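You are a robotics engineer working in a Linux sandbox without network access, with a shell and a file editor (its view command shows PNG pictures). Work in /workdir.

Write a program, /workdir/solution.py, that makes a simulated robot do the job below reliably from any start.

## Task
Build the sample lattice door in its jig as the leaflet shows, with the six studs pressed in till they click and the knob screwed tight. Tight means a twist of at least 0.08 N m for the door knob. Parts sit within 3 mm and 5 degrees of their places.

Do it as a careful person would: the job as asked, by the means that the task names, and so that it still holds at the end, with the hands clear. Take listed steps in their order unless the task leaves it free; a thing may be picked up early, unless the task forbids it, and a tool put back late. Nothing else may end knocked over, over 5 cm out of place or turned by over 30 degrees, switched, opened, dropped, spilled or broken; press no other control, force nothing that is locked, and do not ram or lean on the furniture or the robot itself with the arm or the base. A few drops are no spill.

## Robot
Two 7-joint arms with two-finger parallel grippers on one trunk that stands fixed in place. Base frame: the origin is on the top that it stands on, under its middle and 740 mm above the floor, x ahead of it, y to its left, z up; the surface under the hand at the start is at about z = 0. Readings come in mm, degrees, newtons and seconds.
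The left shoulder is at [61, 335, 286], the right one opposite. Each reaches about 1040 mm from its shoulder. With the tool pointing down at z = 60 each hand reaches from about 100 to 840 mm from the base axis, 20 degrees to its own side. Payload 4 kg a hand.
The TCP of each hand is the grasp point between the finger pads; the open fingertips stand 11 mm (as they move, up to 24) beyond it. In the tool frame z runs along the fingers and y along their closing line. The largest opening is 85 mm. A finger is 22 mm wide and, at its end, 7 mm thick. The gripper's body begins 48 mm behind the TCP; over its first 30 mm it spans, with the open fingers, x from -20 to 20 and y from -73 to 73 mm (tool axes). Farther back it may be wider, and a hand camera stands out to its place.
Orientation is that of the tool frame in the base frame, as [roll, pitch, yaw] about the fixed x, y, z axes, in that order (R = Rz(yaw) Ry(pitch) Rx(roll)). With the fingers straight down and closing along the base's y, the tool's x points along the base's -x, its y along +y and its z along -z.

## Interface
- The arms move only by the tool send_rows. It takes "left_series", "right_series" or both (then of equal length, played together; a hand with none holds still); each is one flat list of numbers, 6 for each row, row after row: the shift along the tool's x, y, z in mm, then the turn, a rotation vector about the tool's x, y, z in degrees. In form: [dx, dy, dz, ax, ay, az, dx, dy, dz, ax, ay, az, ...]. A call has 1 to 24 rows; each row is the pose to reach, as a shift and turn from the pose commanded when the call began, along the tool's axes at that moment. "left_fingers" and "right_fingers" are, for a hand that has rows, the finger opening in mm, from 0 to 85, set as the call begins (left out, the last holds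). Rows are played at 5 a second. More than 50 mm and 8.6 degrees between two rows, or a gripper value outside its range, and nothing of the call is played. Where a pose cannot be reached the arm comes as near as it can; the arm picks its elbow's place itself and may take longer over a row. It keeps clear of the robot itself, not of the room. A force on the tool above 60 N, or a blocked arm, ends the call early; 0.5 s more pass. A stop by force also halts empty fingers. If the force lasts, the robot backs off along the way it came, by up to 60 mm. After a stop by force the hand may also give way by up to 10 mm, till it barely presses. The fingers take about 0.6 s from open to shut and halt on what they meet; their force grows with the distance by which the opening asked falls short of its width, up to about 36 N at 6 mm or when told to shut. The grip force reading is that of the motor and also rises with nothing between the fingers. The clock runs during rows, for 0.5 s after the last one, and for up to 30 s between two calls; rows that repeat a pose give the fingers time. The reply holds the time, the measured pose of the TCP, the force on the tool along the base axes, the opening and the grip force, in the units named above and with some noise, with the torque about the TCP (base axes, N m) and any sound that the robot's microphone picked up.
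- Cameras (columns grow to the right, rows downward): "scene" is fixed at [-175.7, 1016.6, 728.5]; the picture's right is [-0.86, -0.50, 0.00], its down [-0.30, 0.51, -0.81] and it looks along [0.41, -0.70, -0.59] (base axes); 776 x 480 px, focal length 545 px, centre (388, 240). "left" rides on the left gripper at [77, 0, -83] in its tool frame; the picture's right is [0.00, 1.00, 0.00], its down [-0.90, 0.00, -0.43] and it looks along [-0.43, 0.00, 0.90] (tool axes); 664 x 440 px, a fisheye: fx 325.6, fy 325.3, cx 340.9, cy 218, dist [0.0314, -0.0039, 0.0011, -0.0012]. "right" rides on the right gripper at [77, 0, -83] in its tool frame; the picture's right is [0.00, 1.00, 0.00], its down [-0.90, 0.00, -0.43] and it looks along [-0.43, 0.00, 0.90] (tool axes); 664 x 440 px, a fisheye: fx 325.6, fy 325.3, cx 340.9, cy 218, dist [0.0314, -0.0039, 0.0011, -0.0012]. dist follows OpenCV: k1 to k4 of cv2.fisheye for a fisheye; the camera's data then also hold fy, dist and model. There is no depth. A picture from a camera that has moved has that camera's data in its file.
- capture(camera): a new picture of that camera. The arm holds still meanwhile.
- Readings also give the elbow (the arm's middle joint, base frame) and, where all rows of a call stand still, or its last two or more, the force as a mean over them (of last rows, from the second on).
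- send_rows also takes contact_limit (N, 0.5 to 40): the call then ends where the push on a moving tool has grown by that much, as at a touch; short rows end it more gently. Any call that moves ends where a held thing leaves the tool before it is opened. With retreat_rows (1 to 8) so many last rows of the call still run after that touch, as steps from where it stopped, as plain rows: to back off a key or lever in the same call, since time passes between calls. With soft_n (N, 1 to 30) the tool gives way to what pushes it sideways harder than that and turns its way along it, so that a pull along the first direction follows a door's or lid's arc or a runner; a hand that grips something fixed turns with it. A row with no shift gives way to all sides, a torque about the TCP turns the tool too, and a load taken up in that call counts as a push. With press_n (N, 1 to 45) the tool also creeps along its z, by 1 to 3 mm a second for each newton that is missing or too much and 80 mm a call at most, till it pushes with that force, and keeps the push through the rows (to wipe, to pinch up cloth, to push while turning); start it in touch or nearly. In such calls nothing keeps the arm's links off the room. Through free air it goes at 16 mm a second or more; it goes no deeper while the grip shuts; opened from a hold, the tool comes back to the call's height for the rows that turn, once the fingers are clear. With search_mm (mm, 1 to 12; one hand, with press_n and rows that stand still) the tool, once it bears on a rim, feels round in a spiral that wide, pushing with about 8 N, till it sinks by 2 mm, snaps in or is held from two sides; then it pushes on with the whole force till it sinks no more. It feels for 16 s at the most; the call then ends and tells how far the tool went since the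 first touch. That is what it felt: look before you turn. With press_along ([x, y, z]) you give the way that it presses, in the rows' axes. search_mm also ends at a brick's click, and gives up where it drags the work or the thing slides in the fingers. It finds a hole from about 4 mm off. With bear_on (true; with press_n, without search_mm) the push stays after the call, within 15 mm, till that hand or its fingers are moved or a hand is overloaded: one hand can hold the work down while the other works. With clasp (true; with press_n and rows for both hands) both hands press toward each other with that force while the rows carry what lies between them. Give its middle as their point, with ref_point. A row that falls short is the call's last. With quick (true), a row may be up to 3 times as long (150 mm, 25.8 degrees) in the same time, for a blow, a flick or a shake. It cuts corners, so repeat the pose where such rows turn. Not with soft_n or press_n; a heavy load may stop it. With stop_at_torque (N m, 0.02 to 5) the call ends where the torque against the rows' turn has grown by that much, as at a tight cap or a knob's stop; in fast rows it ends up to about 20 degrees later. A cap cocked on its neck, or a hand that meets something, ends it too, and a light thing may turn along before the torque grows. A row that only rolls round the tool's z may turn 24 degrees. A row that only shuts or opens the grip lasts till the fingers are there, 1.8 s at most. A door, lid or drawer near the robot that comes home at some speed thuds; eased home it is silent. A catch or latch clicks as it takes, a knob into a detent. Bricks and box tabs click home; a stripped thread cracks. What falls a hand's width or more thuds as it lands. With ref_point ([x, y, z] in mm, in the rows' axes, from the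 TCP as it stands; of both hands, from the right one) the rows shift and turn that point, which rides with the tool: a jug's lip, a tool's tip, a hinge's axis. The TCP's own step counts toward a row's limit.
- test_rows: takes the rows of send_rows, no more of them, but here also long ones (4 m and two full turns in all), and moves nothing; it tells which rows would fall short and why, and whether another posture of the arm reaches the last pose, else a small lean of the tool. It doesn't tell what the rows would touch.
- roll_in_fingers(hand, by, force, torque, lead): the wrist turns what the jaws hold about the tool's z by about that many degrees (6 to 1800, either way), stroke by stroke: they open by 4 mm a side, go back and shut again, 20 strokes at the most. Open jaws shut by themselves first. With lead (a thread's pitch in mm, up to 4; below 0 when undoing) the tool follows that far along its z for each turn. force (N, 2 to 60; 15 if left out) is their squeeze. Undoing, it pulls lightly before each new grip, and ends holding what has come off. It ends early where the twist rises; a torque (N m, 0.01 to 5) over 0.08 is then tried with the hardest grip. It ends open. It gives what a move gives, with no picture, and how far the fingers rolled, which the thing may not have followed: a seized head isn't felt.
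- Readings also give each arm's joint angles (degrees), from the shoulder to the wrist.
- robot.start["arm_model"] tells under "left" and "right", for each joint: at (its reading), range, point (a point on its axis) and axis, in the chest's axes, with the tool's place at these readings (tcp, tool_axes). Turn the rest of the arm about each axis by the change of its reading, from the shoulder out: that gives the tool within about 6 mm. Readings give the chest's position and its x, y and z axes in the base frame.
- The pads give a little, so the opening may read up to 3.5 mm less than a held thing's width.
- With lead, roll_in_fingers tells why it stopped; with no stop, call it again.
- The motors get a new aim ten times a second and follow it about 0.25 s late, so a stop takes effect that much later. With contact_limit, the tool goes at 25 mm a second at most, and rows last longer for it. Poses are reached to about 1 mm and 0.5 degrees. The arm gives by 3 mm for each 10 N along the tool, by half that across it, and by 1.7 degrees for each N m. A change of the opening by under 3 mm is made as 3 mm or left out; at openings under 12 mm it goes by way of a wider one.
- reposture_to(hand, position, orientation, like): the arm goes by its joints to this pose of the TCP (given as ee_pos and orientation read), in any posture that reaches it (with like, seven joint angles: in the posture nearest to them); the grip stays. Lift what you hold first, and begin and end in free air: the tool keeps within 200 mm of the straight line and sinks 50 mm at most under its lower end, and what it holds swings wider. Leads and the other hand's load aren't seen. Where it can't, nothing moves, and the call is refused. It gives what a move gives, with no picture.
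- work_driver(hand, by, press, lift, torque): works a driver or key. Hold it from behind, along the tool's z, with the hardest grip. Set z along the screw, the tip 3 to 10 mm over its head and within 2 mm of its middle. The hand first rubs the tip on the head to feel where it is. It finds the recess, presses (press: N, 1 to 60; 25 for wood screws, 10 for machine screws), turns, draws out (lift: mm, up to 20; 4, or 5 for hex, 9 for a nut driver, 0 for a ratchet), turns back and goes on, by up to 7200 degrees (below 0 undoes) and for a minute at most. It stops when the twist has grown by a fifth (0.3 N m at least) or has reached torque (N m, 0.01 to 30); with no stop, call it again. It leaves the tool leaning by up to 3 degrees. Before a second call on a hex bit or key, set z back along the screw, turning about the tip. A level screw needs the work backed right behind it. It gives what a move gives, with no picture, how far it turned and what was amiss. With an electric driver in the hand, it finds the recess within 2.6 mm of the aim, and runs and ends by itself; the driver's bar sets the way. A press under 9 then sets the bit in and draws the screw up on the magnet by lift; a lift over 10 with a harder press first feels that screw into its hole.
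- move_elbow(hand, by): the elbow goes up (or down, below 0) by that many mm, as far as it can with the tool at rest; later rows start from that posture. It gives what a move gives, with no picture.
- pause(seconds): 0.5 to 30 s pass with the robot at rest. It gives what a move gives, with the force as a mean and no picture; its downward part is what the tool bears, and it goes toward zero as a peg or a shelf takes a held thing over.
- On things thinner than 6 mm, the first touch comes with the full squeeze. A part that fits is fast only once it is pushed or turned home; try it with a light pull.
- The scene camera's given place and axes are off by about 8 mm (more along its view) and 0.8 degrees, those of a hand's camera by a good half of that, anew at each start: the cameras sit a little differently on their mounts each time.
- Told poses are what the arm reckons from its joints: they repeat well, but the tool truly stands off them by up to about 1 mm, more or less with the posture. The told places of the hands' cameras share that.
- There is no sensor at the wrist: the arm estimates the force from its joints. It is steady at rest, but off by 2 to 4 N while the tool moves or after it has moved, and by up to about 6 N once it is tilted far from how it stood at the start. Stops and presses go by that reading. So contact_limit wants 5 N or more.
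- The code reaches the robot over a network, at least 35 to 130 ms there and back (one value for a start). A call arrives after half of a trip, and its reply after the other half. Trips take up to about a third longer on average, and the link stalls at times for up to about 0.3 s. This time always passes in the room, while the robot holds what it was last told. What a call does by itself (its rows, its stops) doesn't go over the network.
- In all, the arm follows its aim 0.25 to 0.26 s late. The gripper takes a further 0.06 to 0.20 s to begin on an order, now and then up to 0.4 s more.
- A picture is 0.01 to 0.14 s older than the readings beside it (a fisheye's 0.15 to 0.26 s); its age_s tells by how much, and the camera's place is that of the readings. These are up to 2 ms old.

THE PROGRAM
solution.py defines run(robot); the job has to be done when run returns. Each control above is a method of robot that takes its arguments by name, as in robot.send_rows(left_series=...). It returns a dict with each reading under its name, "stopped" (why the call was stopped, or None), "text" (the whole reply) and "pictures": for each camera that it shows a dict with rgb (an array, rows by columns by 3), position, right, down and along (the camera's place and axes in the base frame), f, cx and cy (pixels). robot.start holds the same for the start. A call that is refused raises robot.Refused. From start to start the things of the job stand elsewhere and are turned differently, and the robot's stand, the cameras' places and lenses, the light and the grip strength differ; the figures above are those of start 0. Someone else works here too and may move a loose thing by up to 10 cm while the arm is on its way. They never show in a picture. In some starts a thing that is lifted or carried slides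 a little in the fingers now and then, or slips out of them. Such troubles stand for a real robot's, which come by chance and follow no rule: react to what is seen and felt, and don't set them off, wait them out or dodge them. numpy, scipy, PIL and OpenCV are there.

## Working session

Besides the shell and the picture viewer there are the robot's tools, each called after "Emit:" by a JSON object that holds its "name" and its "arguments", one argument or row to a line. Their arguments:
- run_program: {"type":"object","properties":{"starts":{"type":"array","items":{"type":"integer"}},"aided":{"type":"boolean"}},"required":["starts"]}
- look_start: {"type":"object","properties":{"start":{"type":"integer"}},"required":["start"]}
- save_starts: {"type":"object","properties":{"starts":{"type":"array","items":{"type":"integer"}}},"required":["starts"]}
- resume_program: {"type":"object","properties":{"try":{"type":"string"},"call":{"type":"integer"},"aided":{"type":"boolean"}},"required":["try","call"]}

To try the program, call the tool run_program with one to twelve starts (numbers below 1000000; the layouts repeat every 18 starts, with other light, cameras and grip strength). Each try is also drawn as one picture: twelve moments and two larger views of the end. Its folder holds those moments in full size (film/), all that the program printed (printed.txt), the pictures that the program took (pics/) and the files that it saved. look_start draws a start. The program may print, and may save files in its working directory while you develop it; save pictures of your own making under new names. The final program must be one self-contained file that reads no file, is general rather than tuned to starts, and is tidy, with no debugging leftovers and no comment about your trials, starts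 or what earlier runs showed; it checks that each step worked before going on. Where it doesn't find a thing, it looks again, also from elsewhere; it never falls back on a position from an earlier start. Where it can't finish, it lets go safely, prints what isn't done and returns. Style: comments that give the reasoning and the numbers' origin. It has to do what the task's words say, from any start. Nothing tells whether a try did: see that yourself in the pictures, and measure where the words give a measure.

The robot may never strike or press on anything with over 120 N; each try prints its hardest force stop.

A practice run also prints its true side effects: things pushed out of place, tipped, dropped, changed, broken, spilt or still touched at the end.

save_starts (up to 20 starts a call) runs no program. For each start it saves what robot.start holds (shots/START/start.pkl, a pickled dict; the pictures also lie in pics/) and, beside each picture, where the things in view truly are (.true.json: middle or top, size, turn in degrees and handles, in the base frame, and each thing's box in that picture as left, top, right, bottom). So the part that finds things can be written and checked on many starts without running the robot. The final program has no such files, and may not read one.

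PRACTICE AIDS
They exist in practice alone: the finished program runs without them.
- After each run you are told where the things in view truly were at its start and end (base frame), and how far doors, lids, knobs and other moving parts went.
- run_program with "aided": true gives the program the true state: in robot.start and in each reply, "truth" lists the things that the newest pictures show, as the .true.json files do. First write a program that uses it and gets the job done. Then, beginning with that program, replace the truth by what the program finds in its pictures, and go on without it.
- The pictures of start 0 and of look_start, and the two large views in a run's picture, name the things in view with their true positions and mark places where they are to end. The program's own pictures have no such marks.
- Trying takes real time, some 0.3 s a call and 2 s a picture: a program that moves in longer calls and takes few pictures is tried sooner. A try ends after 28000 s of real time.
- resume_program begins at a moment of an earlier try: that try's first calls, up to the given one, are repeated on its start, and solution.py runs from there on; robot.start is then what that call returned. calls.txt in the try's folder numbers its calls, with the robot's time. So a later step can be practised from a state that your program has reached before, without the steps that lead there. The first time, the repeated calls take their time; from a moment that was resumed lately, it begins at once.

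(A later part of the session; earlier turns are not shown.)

Emit:
{"name": "run_program", "arguments": {
  "starts": [36,37,38,39,40,41,42,43,44,45,46,47],
  "aided": false
}}

```text
start 36: the program ran to its end; ended at 1720 s after 775 calls; force stops 0; side effects: none; picture: runs/024_start36/film.png
truly, at the start (base frame, mm): hinge stile middle [567.0, 529.0, 11.0], turned 92.0 degrees; lock stile middle [479.0, -62.0, 16.0], turned -87.0 degrees; kick rail middle [290.0, 428.0, 10.0], turned 102.0 degrees; lock rail middle [492.0, 288.0, 10.0], turned -178.0 degrees; head rail middle [305.0, 360.0, 10.0], turned -90.0 degrees; muntin middle [165.0, 596.0, 6.0], turned 102.0 degrees; raised panel middle [179.0, -261.0, 9.0], turned 50.0 degrees; long lattice bar middle [404.0, -170.0, 6.0], turned 108.0 degrees; raised panel middle [169.0, -371.0, 9.0], turned 179.0 degrees; long lattice bar middle [429.0, -356.0, 6.0], turned -164.0 degrees; short lattice bar middle [278.0, -131.0, 6.0], turned 79.0 degrees; short lattice bar middle [578.0, -199.0, 6.0], turned 13.0 degrees; short lattice bar middle [95.0, -28.0, 6.0], turned 178.0 degrees; door stud middle [346.0, 525.0, 7.0], turned 164.0 degrees; door stud middle [259.0, 318.0, 7.0], turned 88.0 degrees; door stud middle [474.0, 424.0, 7.0], turned 90.0 degrees
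truly, at the end (base frame, mm): hinge stile middle [398.0, 120.0, 23.0], turned -90.0 degrees; lock stile middle [254.0, 120.0, 28.0], turned -90.0 degrees; kick rail middle [325.0, 274.0, 22.0], turned -90.0 degrees; lock rail middle [325.0, 168.0, 22.0], turned -90.0 degrees; head rail middle [325.0, -36.0, 22.0], turned -90.0 degrees; muntin middle [325.0, 221.0, 28.0], turned 90.0 degrees; raised panel middle [358.0, 221.0, 31.0], turned 90.0 degrees; long lattice bar middle [305.0, 65.0, 28.0], turned 90.0 degrees; raised panel middle [292.0, 221.0, 31.0], turned 90.0 degrees; long lattice bar middle [345.0, 65.0, 28.0], turned -90.0 degrees; short lattice bar middle [325.0, 65.0, 28.0], turned 90.0 degrees; short lattice bar middle [325.0, 108.0, 28.0], turned 90.0 degrees; short lattice bar middle [325.0, 22.0, 28.0], turned -90.0 degrees; door stud middle [396.0, 276.0, 30.0], turned 106.0 degrees; door stud middle [254.0, 165.0, 30.0], turned -57.0 degrees; door stud middle [396.0, -36.0, 30.0], turned -115.0 degrees
Trying again: the left arm was stopped: stopped in row 8 (left hand): the held thing left the tool; the commanded pose is now the measured one
Trying again: the left arm was stopped: stopped in row 5 (left hand): the held thing left the tool; the commanded pose is now the measured one
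The door is built.

start 37: the program ran to its end; ended at 1590 s after 762 calls; force stops 0; side effects: none; picture: runs/024_start37/film.png
truly, at the start (base frame, mm): hinge stile middle [481.0, 518.0, 11.0], turned -91.0 degrees; lock stile middle [488.0, 148.0, 16.0], turned -90.0 degrees; kick rail middle [272.0, 686.0, 10.0], turned -80.0 degrees; lock rail middle [305.0, 622.0, 10.0], turned -90.0 degrees; head rail middle [379.0, 801.0, 10.0], turned 95.0 degrees; muntin middle [280.0, 743.0, 6.0], turned -4.0 degrees; raised panel middle [147.0, -199.0, 9.0], turned -154.0 degrees; long lattice bar middle [378.0, -15.0, 6.0], turned -87.0 degrees; raised panel middle [307.0, -122.0, 9.0], turned 118.0 degrees; long lattice bar middle [535.0, -113.0, 6.0], turned 47.0 degrees; short lattice bar middle [135.0, 142.0, 6.0], turned 164.0 degrees; short lattice bar middle [175.0, 310.0, 6.0], turned 142.0 degrees; short lattice bar middle [265.0, 60.0, 6.0], turned -123.0 degrees; door stud middle [184.0, 568.0, 7.0], turned 147.0 degrees; door stud middle [199.0, 751.0, 7.0], turned -94.0 degrees; door stud middle [541.0, 606.0, 7.0], turned 36.0 degrees
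truly, at the end (base frame, mm): hinge stile middle [398.0, 320.0, 23.0], turned -90.0 degrees; lock stile middle [254.0, 320.0, 28.0], turned -90.0 degrees; kick rail middle [325.0, 473.0, 22.0], turned -90.0 degrees; lock rail middle [325.0, 367.0, 22.0], turned -90.0 degrees; head rail middle [325.0, 164.0, 22.0], turned -90.0 degrees; muntin middle [325.0, 421.0, 28.0], turned -90.0 degrees; raised panel middle [293.0, 420.0, 31.0], turned -90.0 degrees; long lattice bar middle [305.0, 264.0, 28.0], turned -90.0 degrees; raised panel middle [358.0, 420.0, 31.0], turned 90.0 degrees; long lattice bar middle [345.0, 264.0, 28.0], turned 90.0 degrees; short lattice bar middle [325.0, 264.0, 28.0], turned 90.0 degrees; short lattice bar middle [325.0, 221.0, 28.0], turned 90.0 degrees; short lattice bar middle [325.0, 308.0, 28.0], turned -90.0 degrees; door stud middle [396.0, 164.0, 30.0], turned 90.0 degrees; door stud middle [254.0, 476.0, 30.0], turned 150.0 degrees; door stud middle [254.0, 164.0, 30.0], turned 95.0 degrees
Trying again: the fingers did not close on the stud as they should
Trying again: the left arm was stopped: stopped in row 5 (left hand): the held thing left the tool; the commanded pose is now the measured one
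The door is built.

start 38: the program ran to its end; ended at 1560 s after 707 calls; force stops 0; side effects: none; picture: runs/024_start38/film.png
truly, at the start (base frame, mm): hinge stile middle [487.0, 410.0, 11.0], turned -90.0 degrees; lock stile middle [482.0, -19.0, 16.0], turned -85.0 degrees; kick rail middle [305.0, 578.0, 10.0], turned -90.0 degrees; lock rail middle [305.0, 510.0, 10.0], turned -88.0 degrees; head rail middle [308.0, 452.0, 10.0], turned -94.0 degrees; muntin middle [209.0, 674.0, 6.0], turned 152.0 degrees; raised panel middle [237.0, -99.0, 9.0], turned -3.0 degrees; long lattice bar middle [385.0, -88.0, 6.0], turned -92.0 degrees; raised panel middle [251.0, -258.0, 9.0], turned 3.0 degrees; long lattice bar middle [427.0, -83.0, 6.0], turned -90.0 degrees; short lattice bar middle [134.0, 4.0, 6.0], turned 119.0 degrees; short lattice bar middle [330.0, -157.0, 6.0], turned 1.0 degrees; short lattice bar middle [167.0, 134.0, 6.0], turned -28.0 degrees; door stud middle [552.0, 471.0, 7.0], turned -119.0 degrees; door stud middle [442.0, 390.0, 7.0], turned -174.0 degrees; door stud middle [352.0, 649.0, 7.0], turned -108.0 degrees
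truly, at the end (base frame, mm): hinge stile middle [398.0, 220.0, 23.0], turned -90.0 degrees; lock stile middle [254.0, 220.0, 28.0], turned -90.0 degrees; kick rail middle [325.0, 374.0, 22.0], turned -90.0 degrees; lock rail middle [325.0, 268.0, 22.0], turned -90.0 degrees; head rail middle [325.0, 64.0, 22.0], turned -90.0 degrees; muntin middle [325.0, 320.0, 28.0], turned 90.0 degrees; raised panel middle [358.0, 321.0, 31.0], turned -90.0 degrees; long lattice bar middle [345.0, 165.0, 28.0], turned -90.0 degrees; raised panel middle [293.0, 321.0, 31.0], turned -90.0 degrees; long lattice bar middle [305.0, 165.0, 28.0], turned -90.0 degrees; short lattice bar middle [325.0, 165.0, 28.0], turned 90.0 degrees; short lattice bar middle [325.0, 121.0, 28.0], turned 90.0 degrees; short lattice bar middle [325.0, 208.0, 28.0], turned -90.0 degrees; door stud middle [254.0, 64.0, 30.0], turned 34.0 degrees; door stud middle [396.0, 265.0, 30.0], turned -125.0 degrees; door stud middle [396.0, 376.0, 30.0], turned 142.0 degrees
Trying again: the fingers did not close on the stud as they should
The door is built.

start 39: the program ran to its end; ended at 1460 s after 666 calls; force stops 0; side effects: none; picture: runs/024_start39/film.png
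truly, at the start (base frame, mm): hinge stile middle [484.0, 173.0, 11.0], turned 89.0 degrees; lock stile middle [485.0, -266.0, 16.0], turned -89.0 degrees; kick rail middle [305.0, 278.0, 10.0], turned -90.0 degrees; lock rail middle [303.0, 223.0, 10.0], turned -87.0 degrees; head rail middle [289.0, 166.0, 10.0], turned -92.0 degrees; muntin middle [424.0, 406.0, 6.0], turned -166.0 degrees; raised panel middle [230.0, -450.0, 9.0], turned -6.0 degrees; long lattice bar middle [458.0, -577.0, 6.0], turned 172.0 degrees; raised panel middle [191.0, -562.0, 9.0], turned -166.0 degrees; long lattice bar middle [477.0, -470.0, 6.0], turned -5.0 degrees; short lattice bar middle [440.0, -368.0, 6.0], turned 6.0 degrees; short lattice bar middle [228.0, -322.0, 6.0], turned -111.0 degrees; short lattice bar middle [310.0, -389.0, 6.0], turned -98.0 degrees; door stud middle [161.0, 321.0, 7.0], turned 70.0 degrees; door stud middle [166.0, 103.0, 7.0], turned -157.0 degrees; door stud middle [547.0, 148.0, 7.0], turned 21.0 degrees
truly, at the end (base frame, mm): hinge stile middle [398.0, -80.0, 23.0], turned -90.0 degrees; lock stile middle [254.0, -80.0, 28.0], turned -90.0 degrees; kick rail middle [325.0, 74.0, 22.0], turned -90.0 degrees; lock rail middle [325.0, -32.0, 22.0], turned -90.0 degrees; head rail middle [325.0, -236.0, 22.0], turned -90.0 degrees; muntin middle [325.0, 21.0, 28.0], turned -90.0 degrees; raised panel middle [292.0, 21.0, 31.0], turned 90.0 degrees; long lattice bar middle [345.0, -135.0, 28.0], turned 90.0 degrees; raised panel middle [358.0, 20.0, 31.0], turned -90.0 degrees; long lattice bar middle [305.0, -135.0, 28.0], turned -90.0 degrees; short lattice bar middle [325.0, -92.0, 28.0], turned 90.0 degrees; short lattice bar middle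 [325.0, -178.0, 28.0], turned -90.0 degrees; short lattice bar middle [325.0, -135.0, 28.0], turned -90.0 degrees; door stud middle [254.0, -35.0, 30.0], turned 49.0 degrees; door stud middle [396.0, -236.0, 30.0], turned 157.0 degrees; door stud middle [254.0, -236.0, 30.0], turned 9.0 degrees
The door is built.

start 40: the program ran to its end; ended at 1720 s after 803 calls; force stops 0; side effects: none; picture: runs/024_start40/film.png
truly, at the start (base frame, mm): hinge stile middle [487.0, 210.0, 11.0], turned -90.0 degrees; lock stile middle [465.0, -200.0, 16.0], turned -88.0 degrees; kick rail middle [238.0, 361.0, 10.0], turned -104.0 degrees; lock rail middle [290.0, 501.0, 10.0], turned 99.0 degrees; head rail middle [299.0, 279.0, 10.0], turned -80.0 degrees; muntin middle [458.0, 519.0, 6.0], turned 180.0 degrees; raised panel middle [303.0, -348.0, 9.0], turned 18.0 degrees; long lattice bar middle [385.0, -289.0, 6.0], turned -97.0 degrees; raised panel middle [168.0, -347.0, 9.0], turned 80.0 degrees; long lattice bar middle [422.0, -305.0, 6.0], turned -90.0 degrees; short lattice bar middle [141.0, -84.0, 6.0], turned -56.0 degrees; short lattice bar middle [455.0, -493.0, 6.0], turned 70.0 degrees; short lattice bar middle [224.0, -214.0, 6.0], turned -123.0 degrees; door stud middle [218.0, 439.0, 7.0], turned -1.0 degrees; door stud middle [363.0, 367.0, 7.0], turned 112.0 degrees; door stud middle [444.0, 163.0, 7.0], turned 127.0 degrees
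truly, at the end (base frame, mm): hinge stile middle [398.0, 20.0, 23.0], turned -90.0 degrees; lock stile middle [254.0, 20.0, 28.0], turned -90.0 degrees; kick rail middle [325.0, 174.0, 22.0], turned -90.0 degrees; lock rail middle [325.0, 68.0, 22.0], turned -90.0 degrees; head rail middle [325.0, -136.0, 22.0], turned -90.0 degrees; muntin middle [325.0, 121.0, 28.0], turned 90.0 degrees; raised panel middle [357.0, 121.0, 31.0], turned 90.0 degrees; long lattice bar middle [345.0, -35.0, 28.0], turned -90.0 degrees; raised panel middle [292.0, 121.0, 31.0], turned 90.0 degrees; long lattice bar middle [305.0, -35.0, 28.0], turned -90.0 degrees; short lattice bar middle [325.0, -35.0, 28.0], turned -90.0 degrees; short lattice bar middle [325.0, 8.0, 28.0], turned 90.0 degrees; short lattice bar middle [325.0, -79.0, 28.0], turned -90.0 degrees; door stud middle [254.0, -136.0, 30.0], turned -55.0 degrees; door stud middle [396.0, 176.0, 30.0], turned 105.0 degrees; door stud middle [396.0, -136.0, 30.0], turned -107.0 degrees
Trying again: the left arm was stopped: stopped in row 5 (left hand): the held thing left the tool; the commanded pose is now the measured one
Trying again: there is no way for the panel
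Trying again: the right arm was stopped: stopped in row 4 (right hand): the held thing left the tool; the commanded pose is now the measured one
Trying again: there is no way for the panel
Trying again: there is no way for the panel
The door is built.

start 41: the program ran to its end; ended at 1744 s after 831 calls; force stops 0; side effects: none; picture: runs/024_start41/film.png
truly, at the start (base frame, mm): hinge stile middle [385.0, 810.0, 11.0], turned -91.0 degrees; lock stile middle [392.0, 439.0, 16.0], turned 87.0 degrees; kick rail middle [131.0, 1002.0, 10.0], turned -79.0 degrees; lock rail middle [153.0, 932.0, 10.0], turned -90.0 degrees; head rail middle [177.0, 882.0, 10.0], turned -92.0 degrees; muntin middle [131.0, 1088.0, 6.0], turned -138.0 degrees; raised panel middle [175.0, 280.0, 9.0], turned -13.0 degrees; long lattice bar middle [259.0, 299.0, 6.0], turned -86.0 degrees; raised panel middle [223.0, 110.0, 9.0], turned -16.0 degrees; long lattice bar middle [308.0, 318.0, 6.0], turned -94.0 degrees; short lattice bar middle [-10.0, 532.0, 6.0], turned 158.0 degrees; short lattice bar middle [-35.0, 350.0, 6.0], turned -159.0 degrees; short lattice bar middle [22.0, 127.0, 6.0], turned 62.0 degrees; door stud middle [264.0, 1022.0, 7.0], turned -161.0 degrees; door stud middle [8.0, 788.0, 7.0], turned 102.0 degrees; door stud middle [477.0, 1020.0, 7.0], turned -137.0 degrees
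truly, at the end (base frame, mm): hinge stile middle [298.0, 620.0, 23.0], turned -90.0 degrees; lock stile middle [154.0, 620.0, 28.0], turned -90.0 degrees; kick rail middle [225.0, 773.0, 22.0], turned -90.0 degrees; lock rail middle [225.0, 668.0, 22.0], turned -90.0 degrees; head rail middle [225.0, 464.0, 22.0], turned -90.0 degrees; muntin middle [225.0, 720.0, 28.0], turned -90.0 degrees; raised panel middle [192.0, 720.0, 31.0], turned 90.0 degrees; long lattice bar middle [245.0, 564.0, 28.0], turned 90.0 degrees; raised panel middle [258.0, 720.0, 31.0], turned 90.0 degrees; long lattice bar middle [205.0, 564.0, 28.0], turned -90.0 degrees; short lattice bar middle [225.0, 608.0, 28.0], turned 90.0 degrees; short lattice bar middle [225.0, 564.0, 28.0], turned 90.0 degrees; short lattice bar middle [225.0, 521.0, 28.0], turned -90.0 degrees; door stud middle [154.0, 776.0, 30.0], turned -145.0 degrees; door stud middle [154.0, 665.0, 30.0], turned -145.0 degrees; door stud middle [154.0, 464.0, 30.0], turned 133.0 degrees
Trying again: the left arm was stopped: stopped in row 18 (left hand): the held thing left the tool; the commanded pose is now the measured one
Trying again: the short bar does not go into its place
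Trying again: the left arm was stopped: stopped in row 21 (left hand): the held thing left the tool; the commanded pose is now the measured one
Trying again: the short bar does not go into its place
The door is built.

start 42: the program ran to its end; ended at 1731 s after 769 calls; force stops 0; side effects: none; picture: runs/024_start42/film.png
truly, at the start (base frame, mm): hinge stile middle [437.0, 460.0, 11.0], turned -90.0 degrees; lock stile middle [408.0, 87.0, 16.0], turned -89.0 degrees; kick rail middle [218.0, 749.0, 10.0], turned -105.0 degrees; lock rail middle [114.0, 614.0, 10.0], turned -63.0 degrees; head rail middle [261.0, 501.0, 10.0], turned -91.0 degrees; muntin middle [452.0, 718.0, 6.0], turned 66.0 degrees; raised panel middle [203.0, -75.0, 9.0], turned 9.0 degrees; long lattice bar middle [345.0, -49.0, 6.0], turned -89.0 degrees; raised panel middle [109.0, -74.0, 9.0], turned 86.0 degrees; long lattice bar middle [372.0, -55.0, 6.0], turned -90.0 degrees; short lattice bar middle [259.0, 40.0, 6.0], turned -98.0 degrees; short lattice bar middle [232.0, 0.0, 6.0], turned -90.0 degrees; short lattice bar middle [127.0, 166.0, 6.0], turned -170.0 degrees; door stud middle [495.0, 638.0, 7.0], turned -137.0 degrees; door stud middle [520.0, 515.0, 7.0], turned 39.0 degrees; door stud middle [249.0, 646.0, 7.0], turned -65.0 degrees
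truly, at the end (base frame, mm): hinge stile middle [348.0, 270.0, 23.0], turned -90.0 degrees; lock stile middle [204.0, 270.0, 28.0], turned -90.0 degrees; kick rail middle [275.0, 424.0, 22.0], turned -90.0 degrees; lock rail middle [275.0, 318.0, 22.0], turned -90.0 degrees; head rail middle [275.0, 114.0, 22.0], turned -90.0 degrees; muntin middle [275.0, 371.0, 28.0], turned 90.0 degrees; raised panel middle [307.0, 371.0, 31.0], turned -90.0 degrees; long lattice bar middle [295.0, 215.0, 28.0], turned -90.0 degrees; raised panel middle [242.0, 371.0, 31.0], turned -90.0 degrees; long lattice bar middle [255.0, 215.0, 28.0], turned -90.0 degrees; short lattice bar middle [275.0, 258.0, 28.0], turned -90.0 degrees; short lattice bar middle [275.0, 215.0, 28.0], turned -90.0 degrees; short lattice bar middle [275.0, 172.0, 28.0], turned -90.0 degrees; door stud middle [346.0, 315.0, 30.0], turned 67.0 degrees; door stud middle [204.0, 114.0, 30.0], turned -13.0 degrees; door stud middle [203.0, 426.0, 30.0], turned 43.0 degrees
Trying again: there is no way for the stud
The door is built.

start 43: the program ran to its end; ended at 1825 s after 792 calls; force stops 0; side effects: none; picture: runs/024_start43/film.png
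truly, at the start (base frame, mm): hinge stile middle [480.0, 333.0, 11.0], turned -91.0 degrees; lock stile middle [476.0, -104.0, 16.0], turned -89.0 degrees; kick rail middle [296.0, 474.0, 10.0], turned -88.0 degrees; lock rail middle [305.0, 422.0, 10.0], turned -90.0 degrees; head rail middle [278.0, 364.0, 10.0], turned -92.0 degrees; muntin middle [345.0, 540.0, 6.0], turned 11.0 degrees; raised panel middle [342.0, -244.0, 9.0], turned 169.0 degrees; long lattice bar middle [193.0, 100.0, 6.0], turned 91.0 degrees; raised panel middle [272.0, -409.0, 9.0], turned 156.0 degrees; long lattice bar middle [418.0, -304.0, 6.0], turned -86.0 degrees; short lattice bar middle [352.0, -152.0, 6.0], turned 115.0 degrees; short lattice bar middle [178.0, -265.0, 6.0], turned 77.0 degrees; short lattice bar middle [138.0, -102.0, 6.0], turned -142.0 degrees; door stud middle [144.0, 530.0, 7.0], turned -64.0 degrees; door stud middle [326.0, 592.0, 7.0], turned 166.0 degrees; door stud middle [491.0, 579.0, 7.0], turned -47.0 degrees
truly, at the end (base frame, mm): hinge stile middle [398.0, 120.0, 23.0], turned -90.0 degrees; lock stile middle [254.0, 120.0, 28.0], turned -90.0 degrees; kick rail middle [325.0, 274.0, 22.0], turned -90.0 degrees; lock rail middle [325.0, 168.0, 22.0], turned -90.0 degrees; head rail middle [325.0, -36.0, 22.0], turned -90.0 degrees; muntin middle [325.0, 221.0, 28.0], turned -90.0 degrees; raised panel middle [358.0, 221.0, 31.0], turned 90.0 degrees; long lattice bar middle [305.0, 64.0, 28.0], turned 90.0 degrees; raised panel middle [293.0, 221.0, 31.0], turned 90.0 degrees; long lattice bar middle [345.0, 65.0, 28.0], turned -90.0 degrees; short lattice bar middle [325.0, 108.0, 28.0], turned 90.0 degrees; short lattice bar middle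 [325.0, 64.0, 28.0], turned 90.0 degrees; short lattice bar middle [325.0, 21.0, 28.0], turned -90.0 degrees; door stud middle [254.0, 165.0, 30.0], turned -59.0 degrees; door stud middle [396.0, 276.0, 30.0], turned 110.0 degrees; door stud middle [254.0, 276.0, 30.0], turned 39.0 degrees
Trying again: the right arm was stopped: stopped in row 5 (right hand): the held thing left the tool; the commanded pose is now the measured one
Trying again: the right arm was stopped: stopped in row 5 (right hand): the held thing left the tool; the commanded pose is now the measured one
Trying again: no arm can take a stud to its place
Trying again: no arm can take a stud to its place
The door is built.

start 44: the program ran to its end; ended at 1601 s after 743 calls; force stops 0; side effects: none; picture: runs/024_start44/film.png
truly, at the start (base frame, mm): hinge stile middle [502.0, 100.0, 11.0], turned -90.0 degrees; lock stile middle [489.0, -323.0, 16.0], turned 95.0 degrees; kick rail middle [305.0, 278.0, 10.0], turned -90.0 degrees; lock rail middle [305.0, 223.0, 10.0], turned -90.0 degrees; head rail middle [90.0, 171.0, 10.0], turned 168.0 degrees; muntin middle [176.0, 369.0, 6.0], turned 116.0 degrees; raised panel middle [203.0, -445.0, 9.0], turned 4.0 degrees; long lattice bar middle [390.0, -426.0, 6.0], turned -96.0 degrees; raised panel middle [244.0, -570.0, 9.0], turned -79.0 degrees; long lattice bar middle [210.0, -276.0, 6.0], turned -179.0 degrees; short lattice bar middle [242.0, -336.0, 6.0], turned -111.0 degrees; short lattice bar middle [428.0, -362.0, 6.0], turned 1.0 degrees; short lattice bar middle [246.0, -389.0, 6.0], turned -88.0 degrees; door stud middle [332.0, 159.0, 7.0], turned 168.0 degrees; door stud middle [343.0, 414.0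, 7.0], turned -30.0 degrees; door stud middle [591.0, 281.0, 7.0], turned 48.0 degrees
truly, at the end (base frame, mm): hinge stile middle [398.0, -80.0, 23.0], turned -90.0 degrees; lock stile middle [254.0, -80.0, 28.0], turned -90.0 degrees; kick rail middle [325.0, 74.0, 22.0], turned -90.0 degrees; lock rail middle [325.0, -32.0, 22.0], turned -90.0 degrees; head rail middle [325.0, -236.0, 22.0], turned -90.0 degrees; muntin middle [325.0, 20.0, 28.0], turned 90.0 degrees; raised panel middle [293.0, 20.0, 31.0], turned 90.0 degrees; long lattice bar middle [305.0, -135.0, 28.0], turned -90.0 degrees; raised panel middle [358.0, 20.0, 31.0], turned -90.0 degrees; long lattice bar middle [345.0, -136.0, 28.0], turned -90.0 degrees; short lattice bar middle [325.0, -179.0, 28.0], turned -90.0 degrees; short lattice bar middle [325.0, -92.0, 28.0], turned 90.0 degrees; short lattice bar middle [325.0, -135.0, 28.0], turned -90.0 degrees; door stud middle [396.0, -35.0, 30.0], turned 67.0 degrees; door stud middle [254.0, 76.0, 30.0], turned 15.0 degrees; door stud middle [396.0, 76.0, 30.0], turned 44.0 degrees
Trying again: the muntin does not go into its place
The door is built.

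start 45: the program ran to its end; ended at 1698 s after 754 calls; force stops 0; side effects: none; picture: runs/024_start45/film.png
truly, at the start (base frame, mm): hinge stile middle [542.0, 593.0, 11.0], turned -98.0 degrees; lock stile middle [427.0, -71.0, 16.0], turned -90.0 degrees; kick rail middle [75.0, 506.0, 10.0], turned -16.0 degrees; lock rail middle [260.0, 474.0, 10.0], turned -86.0 degrees; head rail middle [225.0, 400.0, 10.0], turned -92.0 degrees; muntin middle [195.0, 592.0, 6.0], turned -106.0 degrees; raised panel middle [227.0, -238.0, 9.0], turned -21.0 degrees; long lattice bar middle [313.0, -185.0, 6.0], turned -85.0 degrees; raised panel middle [193.0, -367.0, 9.0], turned -178.0 degrees; long lattice bar middle [374.0, -196.0, 6.0], turned -97.0 degrees; short lattice bar middle [129.0, 89.0, 6.0], turned 180.0 degrees; short lattice bar middle [197.0, -114.0, 6.0], turned 46.0 degrees; short lattice bar middle [125.0, -18.0, 6.0], turned -103.0 degrees; door stud middle [421.0, 662.0, 7.0], turned -62.0 degrees; door stud middle [439.0, 488.0, 7.0], turned -124.0 degrees; door stud middle [442.0, 288.0, 7.0], turned -152.0 degrees
truly, at the end (base frame, mm): hinge stile middle [348.0, 170.0, 23.0], turned -90.0 degrees; lock stile middle [204.0, 170.0, 28.0], turned -90.0 degrees; kick rail middle [275.0, 324.0, 22.0], turned -90.0 degrees; lock rail middle [275.0, 218.0, 22.0], turned -90.0 degrees; head rail middle [275.0, 14.0, 22.0], turned -90.0 degrees; muntin middle [275.0, 271.0, 28.0], turned 90.0 degrees; raised panel middle [307.0, 271.0, 31.0], turned -90.0 degrees; long lattice bar middle [295.0, 115.0, 28.0], turned -90.0 degrees; raised panel middle [243.0, 271.0, 31.0], turned 90.0 degrees; long lattice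 bar middle [255.0, 115.0, 28.0], turned -90.0 degrees; short lattice bar middle [275.0, 158.0, 28.0], turned 90.0 degrees; short lattice bar middle [275.0, 71.0, 28.0], turned 90.0 degrees; short lattice bar middle [275.0, 115.0, 28.0], turned -90.0 degrees; door stud middle [346.0, 326.0, 30.0], turned 43.0 degrees; door stud middle [346.0, 215.0, 30.0], turned 70.0 degrees; door stud middle [204.0, 326.0, 30.0], turned 137.0 degrees
Trying again: there is no way for the short bar
The door is built.

start 46: the program ran to its end; ended at 1922 s after 887 calls; force stops 0; side effects: none; picture: runs/024_start46/film.png
truly, at the start (base frame, mm): hinge stile middle [498.0, 709.0, 11.0], turned -88.0 degrees; lock stile middle [489.0, 351.0, 16.0], turned -85.0 degrees; kick rail middle [297.0, 883.0, 10.0], turned -85.0 degrees; lock rail middle [308.0, 823.0, 10.0], turned -88.0 degrees; head rail middle [305.0, 760.0, 10.0], turned -90.0 degrees; muntin middle [227.0, 974.0, 6.0], turned -35.0 degrees; raised panel middle [310.0, 114.0, 9.0], turned -168.0 degrees; long lattice bar middle [385.0, 168.0, 6.0], turned -91.0 degrees; raised panel middle [96.0, 164.0, 9.0], turned -52.0 degrees; long lattice bar middle [424.0, 164.0, 6.0], turned -95.0 degrees; short lattice bar middle [170.0, 334.0, 6.0], turned 35.0 degrees; short lattice bar middle [271.0, 210.0, 6.0], turned -108.0 degrees; short lattice bar middle [221.0, 8.0, 6.0], turned -76.0 degrees; door stud middle [412.0, 989.0, 7.0], turned -164.0 degrees; door stud middle [142.0, 727.0, 7.0], turned 46.0 degrees; door stud middle [435.0, 706.0, 7.0], turned -106.0 degrees
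truly, at the end (base frame, mm): hinge stile middle [398.0, 520.0, 23.0], turned -90.0 degrees; lock stile middle [254.0, 520.0, 28.0], turned -90.0 degrees; kick rail middle [325.0, 673.0, 22.0], turned -90.0 degrees; lock rail middle [325.0, 567.0, 22.0], turned -90.0 degrees; head rail middle [325.0, 364.0, 22.0], turned -90.0 degrees; muntin middle [325.0, 620.0, 28.0], turned -90.0 degrees; raised panel middle [358.0, 620.0, 31.0], turned -90.0 degrees; long lattice bar middle [345.0, 464.0, 28.0], turned -90.0 degrees; raised panel middle [293.0, 620.0, 31.0], turned 90.0 degrees; long lattice bar middle [305.0, 464.0, 28.0], turned -90.0 degrees; short lattice bar middle [325.0, 421.0, 28.0], turned -90.0 degrees; short lattice bar middle [325.0, 464.0, 28.0], turned -90.0 degrees; short lattice bar middle [325.0, 507.0, 28.0], turned -90.0 degrees; door stud middle [254.0, 364.0, 30.0], turned 111.0 degrees; door stud middle [254.0, 565.0, 30.0], turned 48.0 degrees; door stud middle [396.0, 364.0, 30.0], turned -101.0 degrees
Trying again: the left arm was stopped: stopped in row 5 (left hand): the held thing left the tool; the commanded pose is now the measured one
Trying again: the left arm was stopped: stopped in row 9 (left hand): the held thing left the tool; the commanded pose is now the measured one
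Trying again: the fingers met something on their way down to the head rail
Trying again: the fingers met something on their way down to the head rail
Trying again: the left arm was stopped: stopped in row 11 (left hand): the held thing left the tool; the commanded pose is now the measured one
Trying again: the fingers met something on their way down to the panel
Trying again: the fingers met something on their way down to the panel
Trying again: the short bar does not go into its place
The door is built.

start 47: the program ran to its end; ended at 1556 s after 711 calls; force stops 0; side effects: none; picture: runs/024_start47/film.png
truly, at the start (base frame, mm): hinge stile middle [492.0, 439.0, 11.0], turned -89.0 degrees; lock stile middle [471.0, 46.0, 16.0], turned -90.0 degrees; kick rail middle [289.0, 588.0, 10.0], turned -90.0 degrees; lock rail middle [216.0, 510.0, 10.0], turned -89.0 degrees; head rail middle [305.0, 460.0, 10.0], turned -90.0 degrees; muntin middle [331.0, 681.0, 6.0], turned -84.0 degrees; raised panel middle [311.0, -109.0, 9.0], turned -59.0 degrees; long lattice bar middle [385.0, -80.0, 6.0], turned -88.0 degrees; raised panel middle [118.0, -183.0, 9.0], turned 43.0 degrees; long lattice bar middle [424.0, -80.0, 6.0], turned -93.0 degrees; short lattice bar middle [234.0, -1.0, 6.0], turned -112.0 degrees; short lattice bar middle [309.0, -244.0, 6.0], turned 8.0 degrees; short lattice bar middle [220.0, -155.0, 6.0], turned 7.0 degrees; door stud middle [130.0, 655.0, 7.0], turned 143.0 degrees; door stud middle [189.0, 688.0, 7.0], turned -46.0 degrees; door stud middle [256.0, 423.0, 7.0], turned 163.0 degrees
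truly, at the end (base frame, mm): hinge stile middle [399.0, 220.0, 23.0], turned -90.0 degrees; lock stile middle [254.0, 220.0, 28.0], turned -90.0 degrees; kick rail middle [325.0, 373.0, 22.0], turned -90.0 degrees; lock rail middle [325.0, 268.0, 22.0], turned -90.0 degrees; head rail middle [325.0, 64.0, 22.0], turned -90.0 degrees; muntin middle [325.0, 320.0, 28.0], turned -90.0 degrees; raised panel middle [357.0, 320.0, 31.0], turned -90.0 degrees; long lattice bar middle [305.0, 164.0, 28.0], turned -90.0 degrees; raised panel middle [292.0, 320.0, 31.0], turned 90.0 degrees; long lattice bar middle [345.0, 165.0, 28.0], turned -90.0 degrees; short lattice bar middle [325.0, 208.0, 28.0], turned -90.0 degrees; short lattice bar middle [325.0, 121.0, 28.0], turned 90.0 degrees; short lattice bar middle [325.0, 165.0, 28.0], turned 90.0 degrees; door stud middle [396.0, 265.0, 30.0], turned -135.0 degrees; door stud middle [396.0, 376.0, 30.0], turned 73.0 degrees; door stud middle [254.0, 376.0, 30.0], turned 40.0 degrees
Trying again: the left arm was stopped: stopped in row 3 (left hand): the held thing left the tool; the commanded pose is now the measured one
Trying again: the right arm was stopped: stopped in row 11 (right hand): the held thing left the tool; the commanded pose is now the measured one
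The door is built.
```

```bash
cd /workdir && ls runs/024_start36 runs/024_start36/film && tail -12 runs/024_start36/calls.txt | cut -c1-400 && ls runs/024_start36/pics | tail -5; du -sh runs
```

```text
runs/024_start36:
calls.txt
film
film.png
pics
printed.txt
solution.py

runs/024_start36/film:
00_0s.png
01_46s.png
02_89s.png
03_180s.png
04_263s.png
05_376s.png
06_581s.png
07_805s.png
08_1048s.png
09_1232s.png
10_1439s.png
11_1720s.png
764 1689.5 s send_rows
765 1691.2 s send_rows
766 1691.2 s capture
767 1696.9 s send_rows
768 1697.9 s send_rows
769 1700.1 s reposture_to
770 1705.5 s send_rows
771 1707.4 s send_rows
772 1707.5 s capture
773 1715.8 s send_rows
774 1718.4 s send_rows
775 1719.7 s reposture_to
805_left.png
823_right.json
823_right.png
829_right.json
829_right.png
1.5G	runs
```

View /workdir/runs/024_start36/film.png

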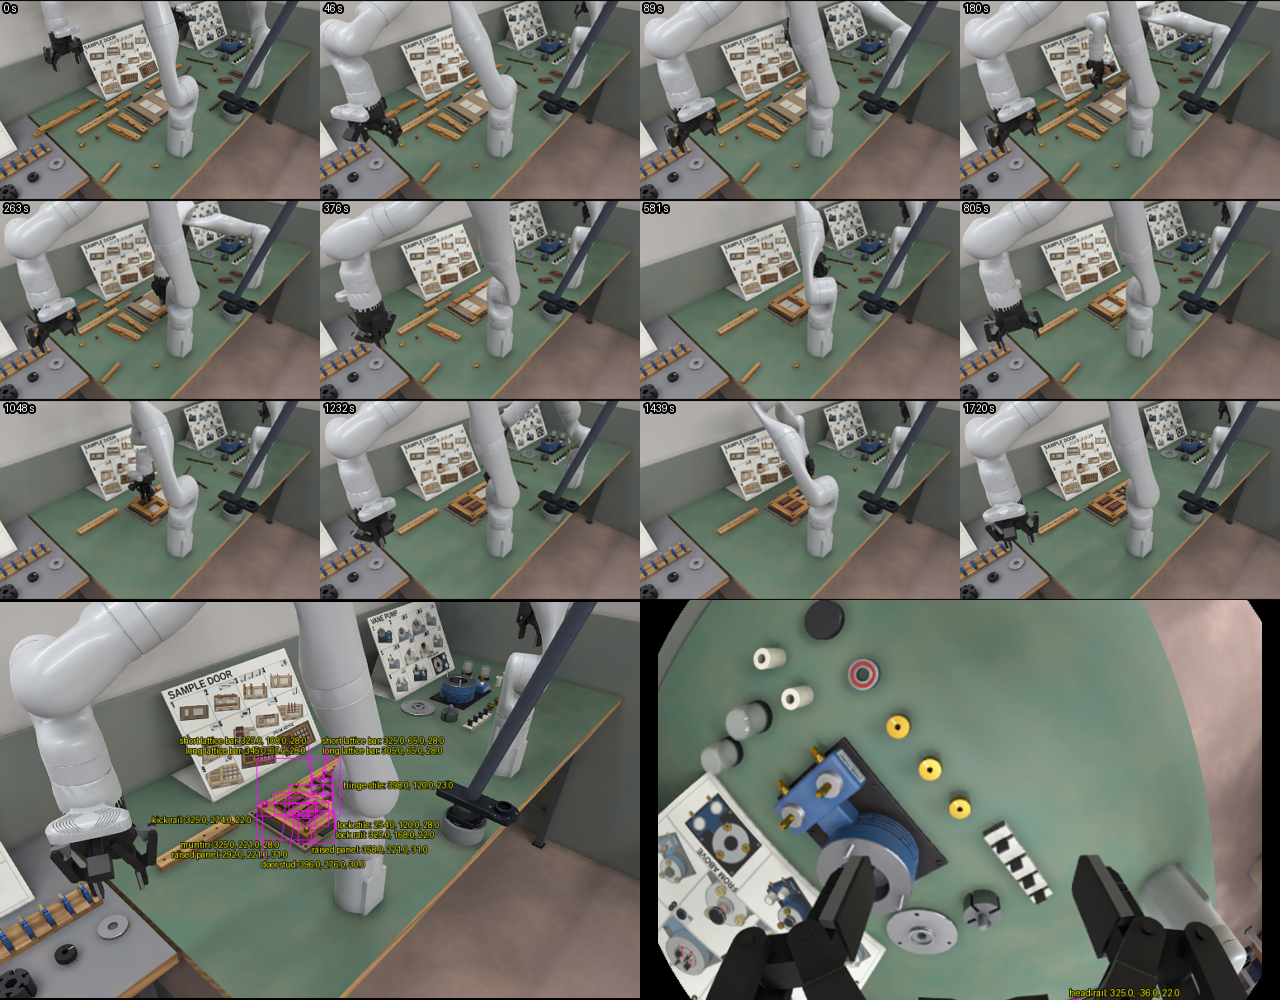

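```bash
cd /workdir && cat > dev/t65.py <<'E'
import sys,glob,cv2,numpy as np
run=sys.argv[1]; starts=sys.argv[3:]
ims=[]
for s in starts:
    fs=sorted(glob.glob(f'/workdir/runs/{run}_start{s}/pics/*.png'),key=lambda f:int(f.split('/')[-1].split('_')[0]))
    im=cv2.imread(fs[-1])[20:400,130:560]
    im=cv2.resize(im,None,fx=1.25,fy=1.25,interpolation=cv2.INTER_CUBIC)
    cv2.putText(im,s,(5,22),0,.8,(255,255,255),2); ims.append(im)
while len(ims)%3: ims.append(ims[0]*0)
cv2.imwrite(sys.argv[2],np.vstack([np.hstack(ims[i:i+3]) for i in range(0,len(ims),3)]))
E
python3 dev/t65.py 024 pics/p.png 36 37 38 39 40 41; python3 dev/t65.py 024 pics/q.png 42 43 44 45 46 47; cat runs/024_start46/printed.txt | tail -20 | cut -c1-300
```

```text
Trying again: the left arm was stopped: stopped in row 5 (left hand): the held thing left the tool; the commanded pose is now the measured one
Trying again: the left arm was stopped: stopped in row 9 (left hand): the held thing left the tool; the commanded pose is now the measured one
Trying again: the fingers met something on their way down to the head rail
Trying again: the fingers met something on their way down to the head rail
Trying again: the left arm was stopped: stopped in row 11 (left hand): the held thing left the tool; the commanded pose is now the measured one
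Trying again: the fingers met something on their way down to the panel
Trying again: the fingers met something on their way down to the panel
Trying again: the short bar does not go into its place
The door is built.
```

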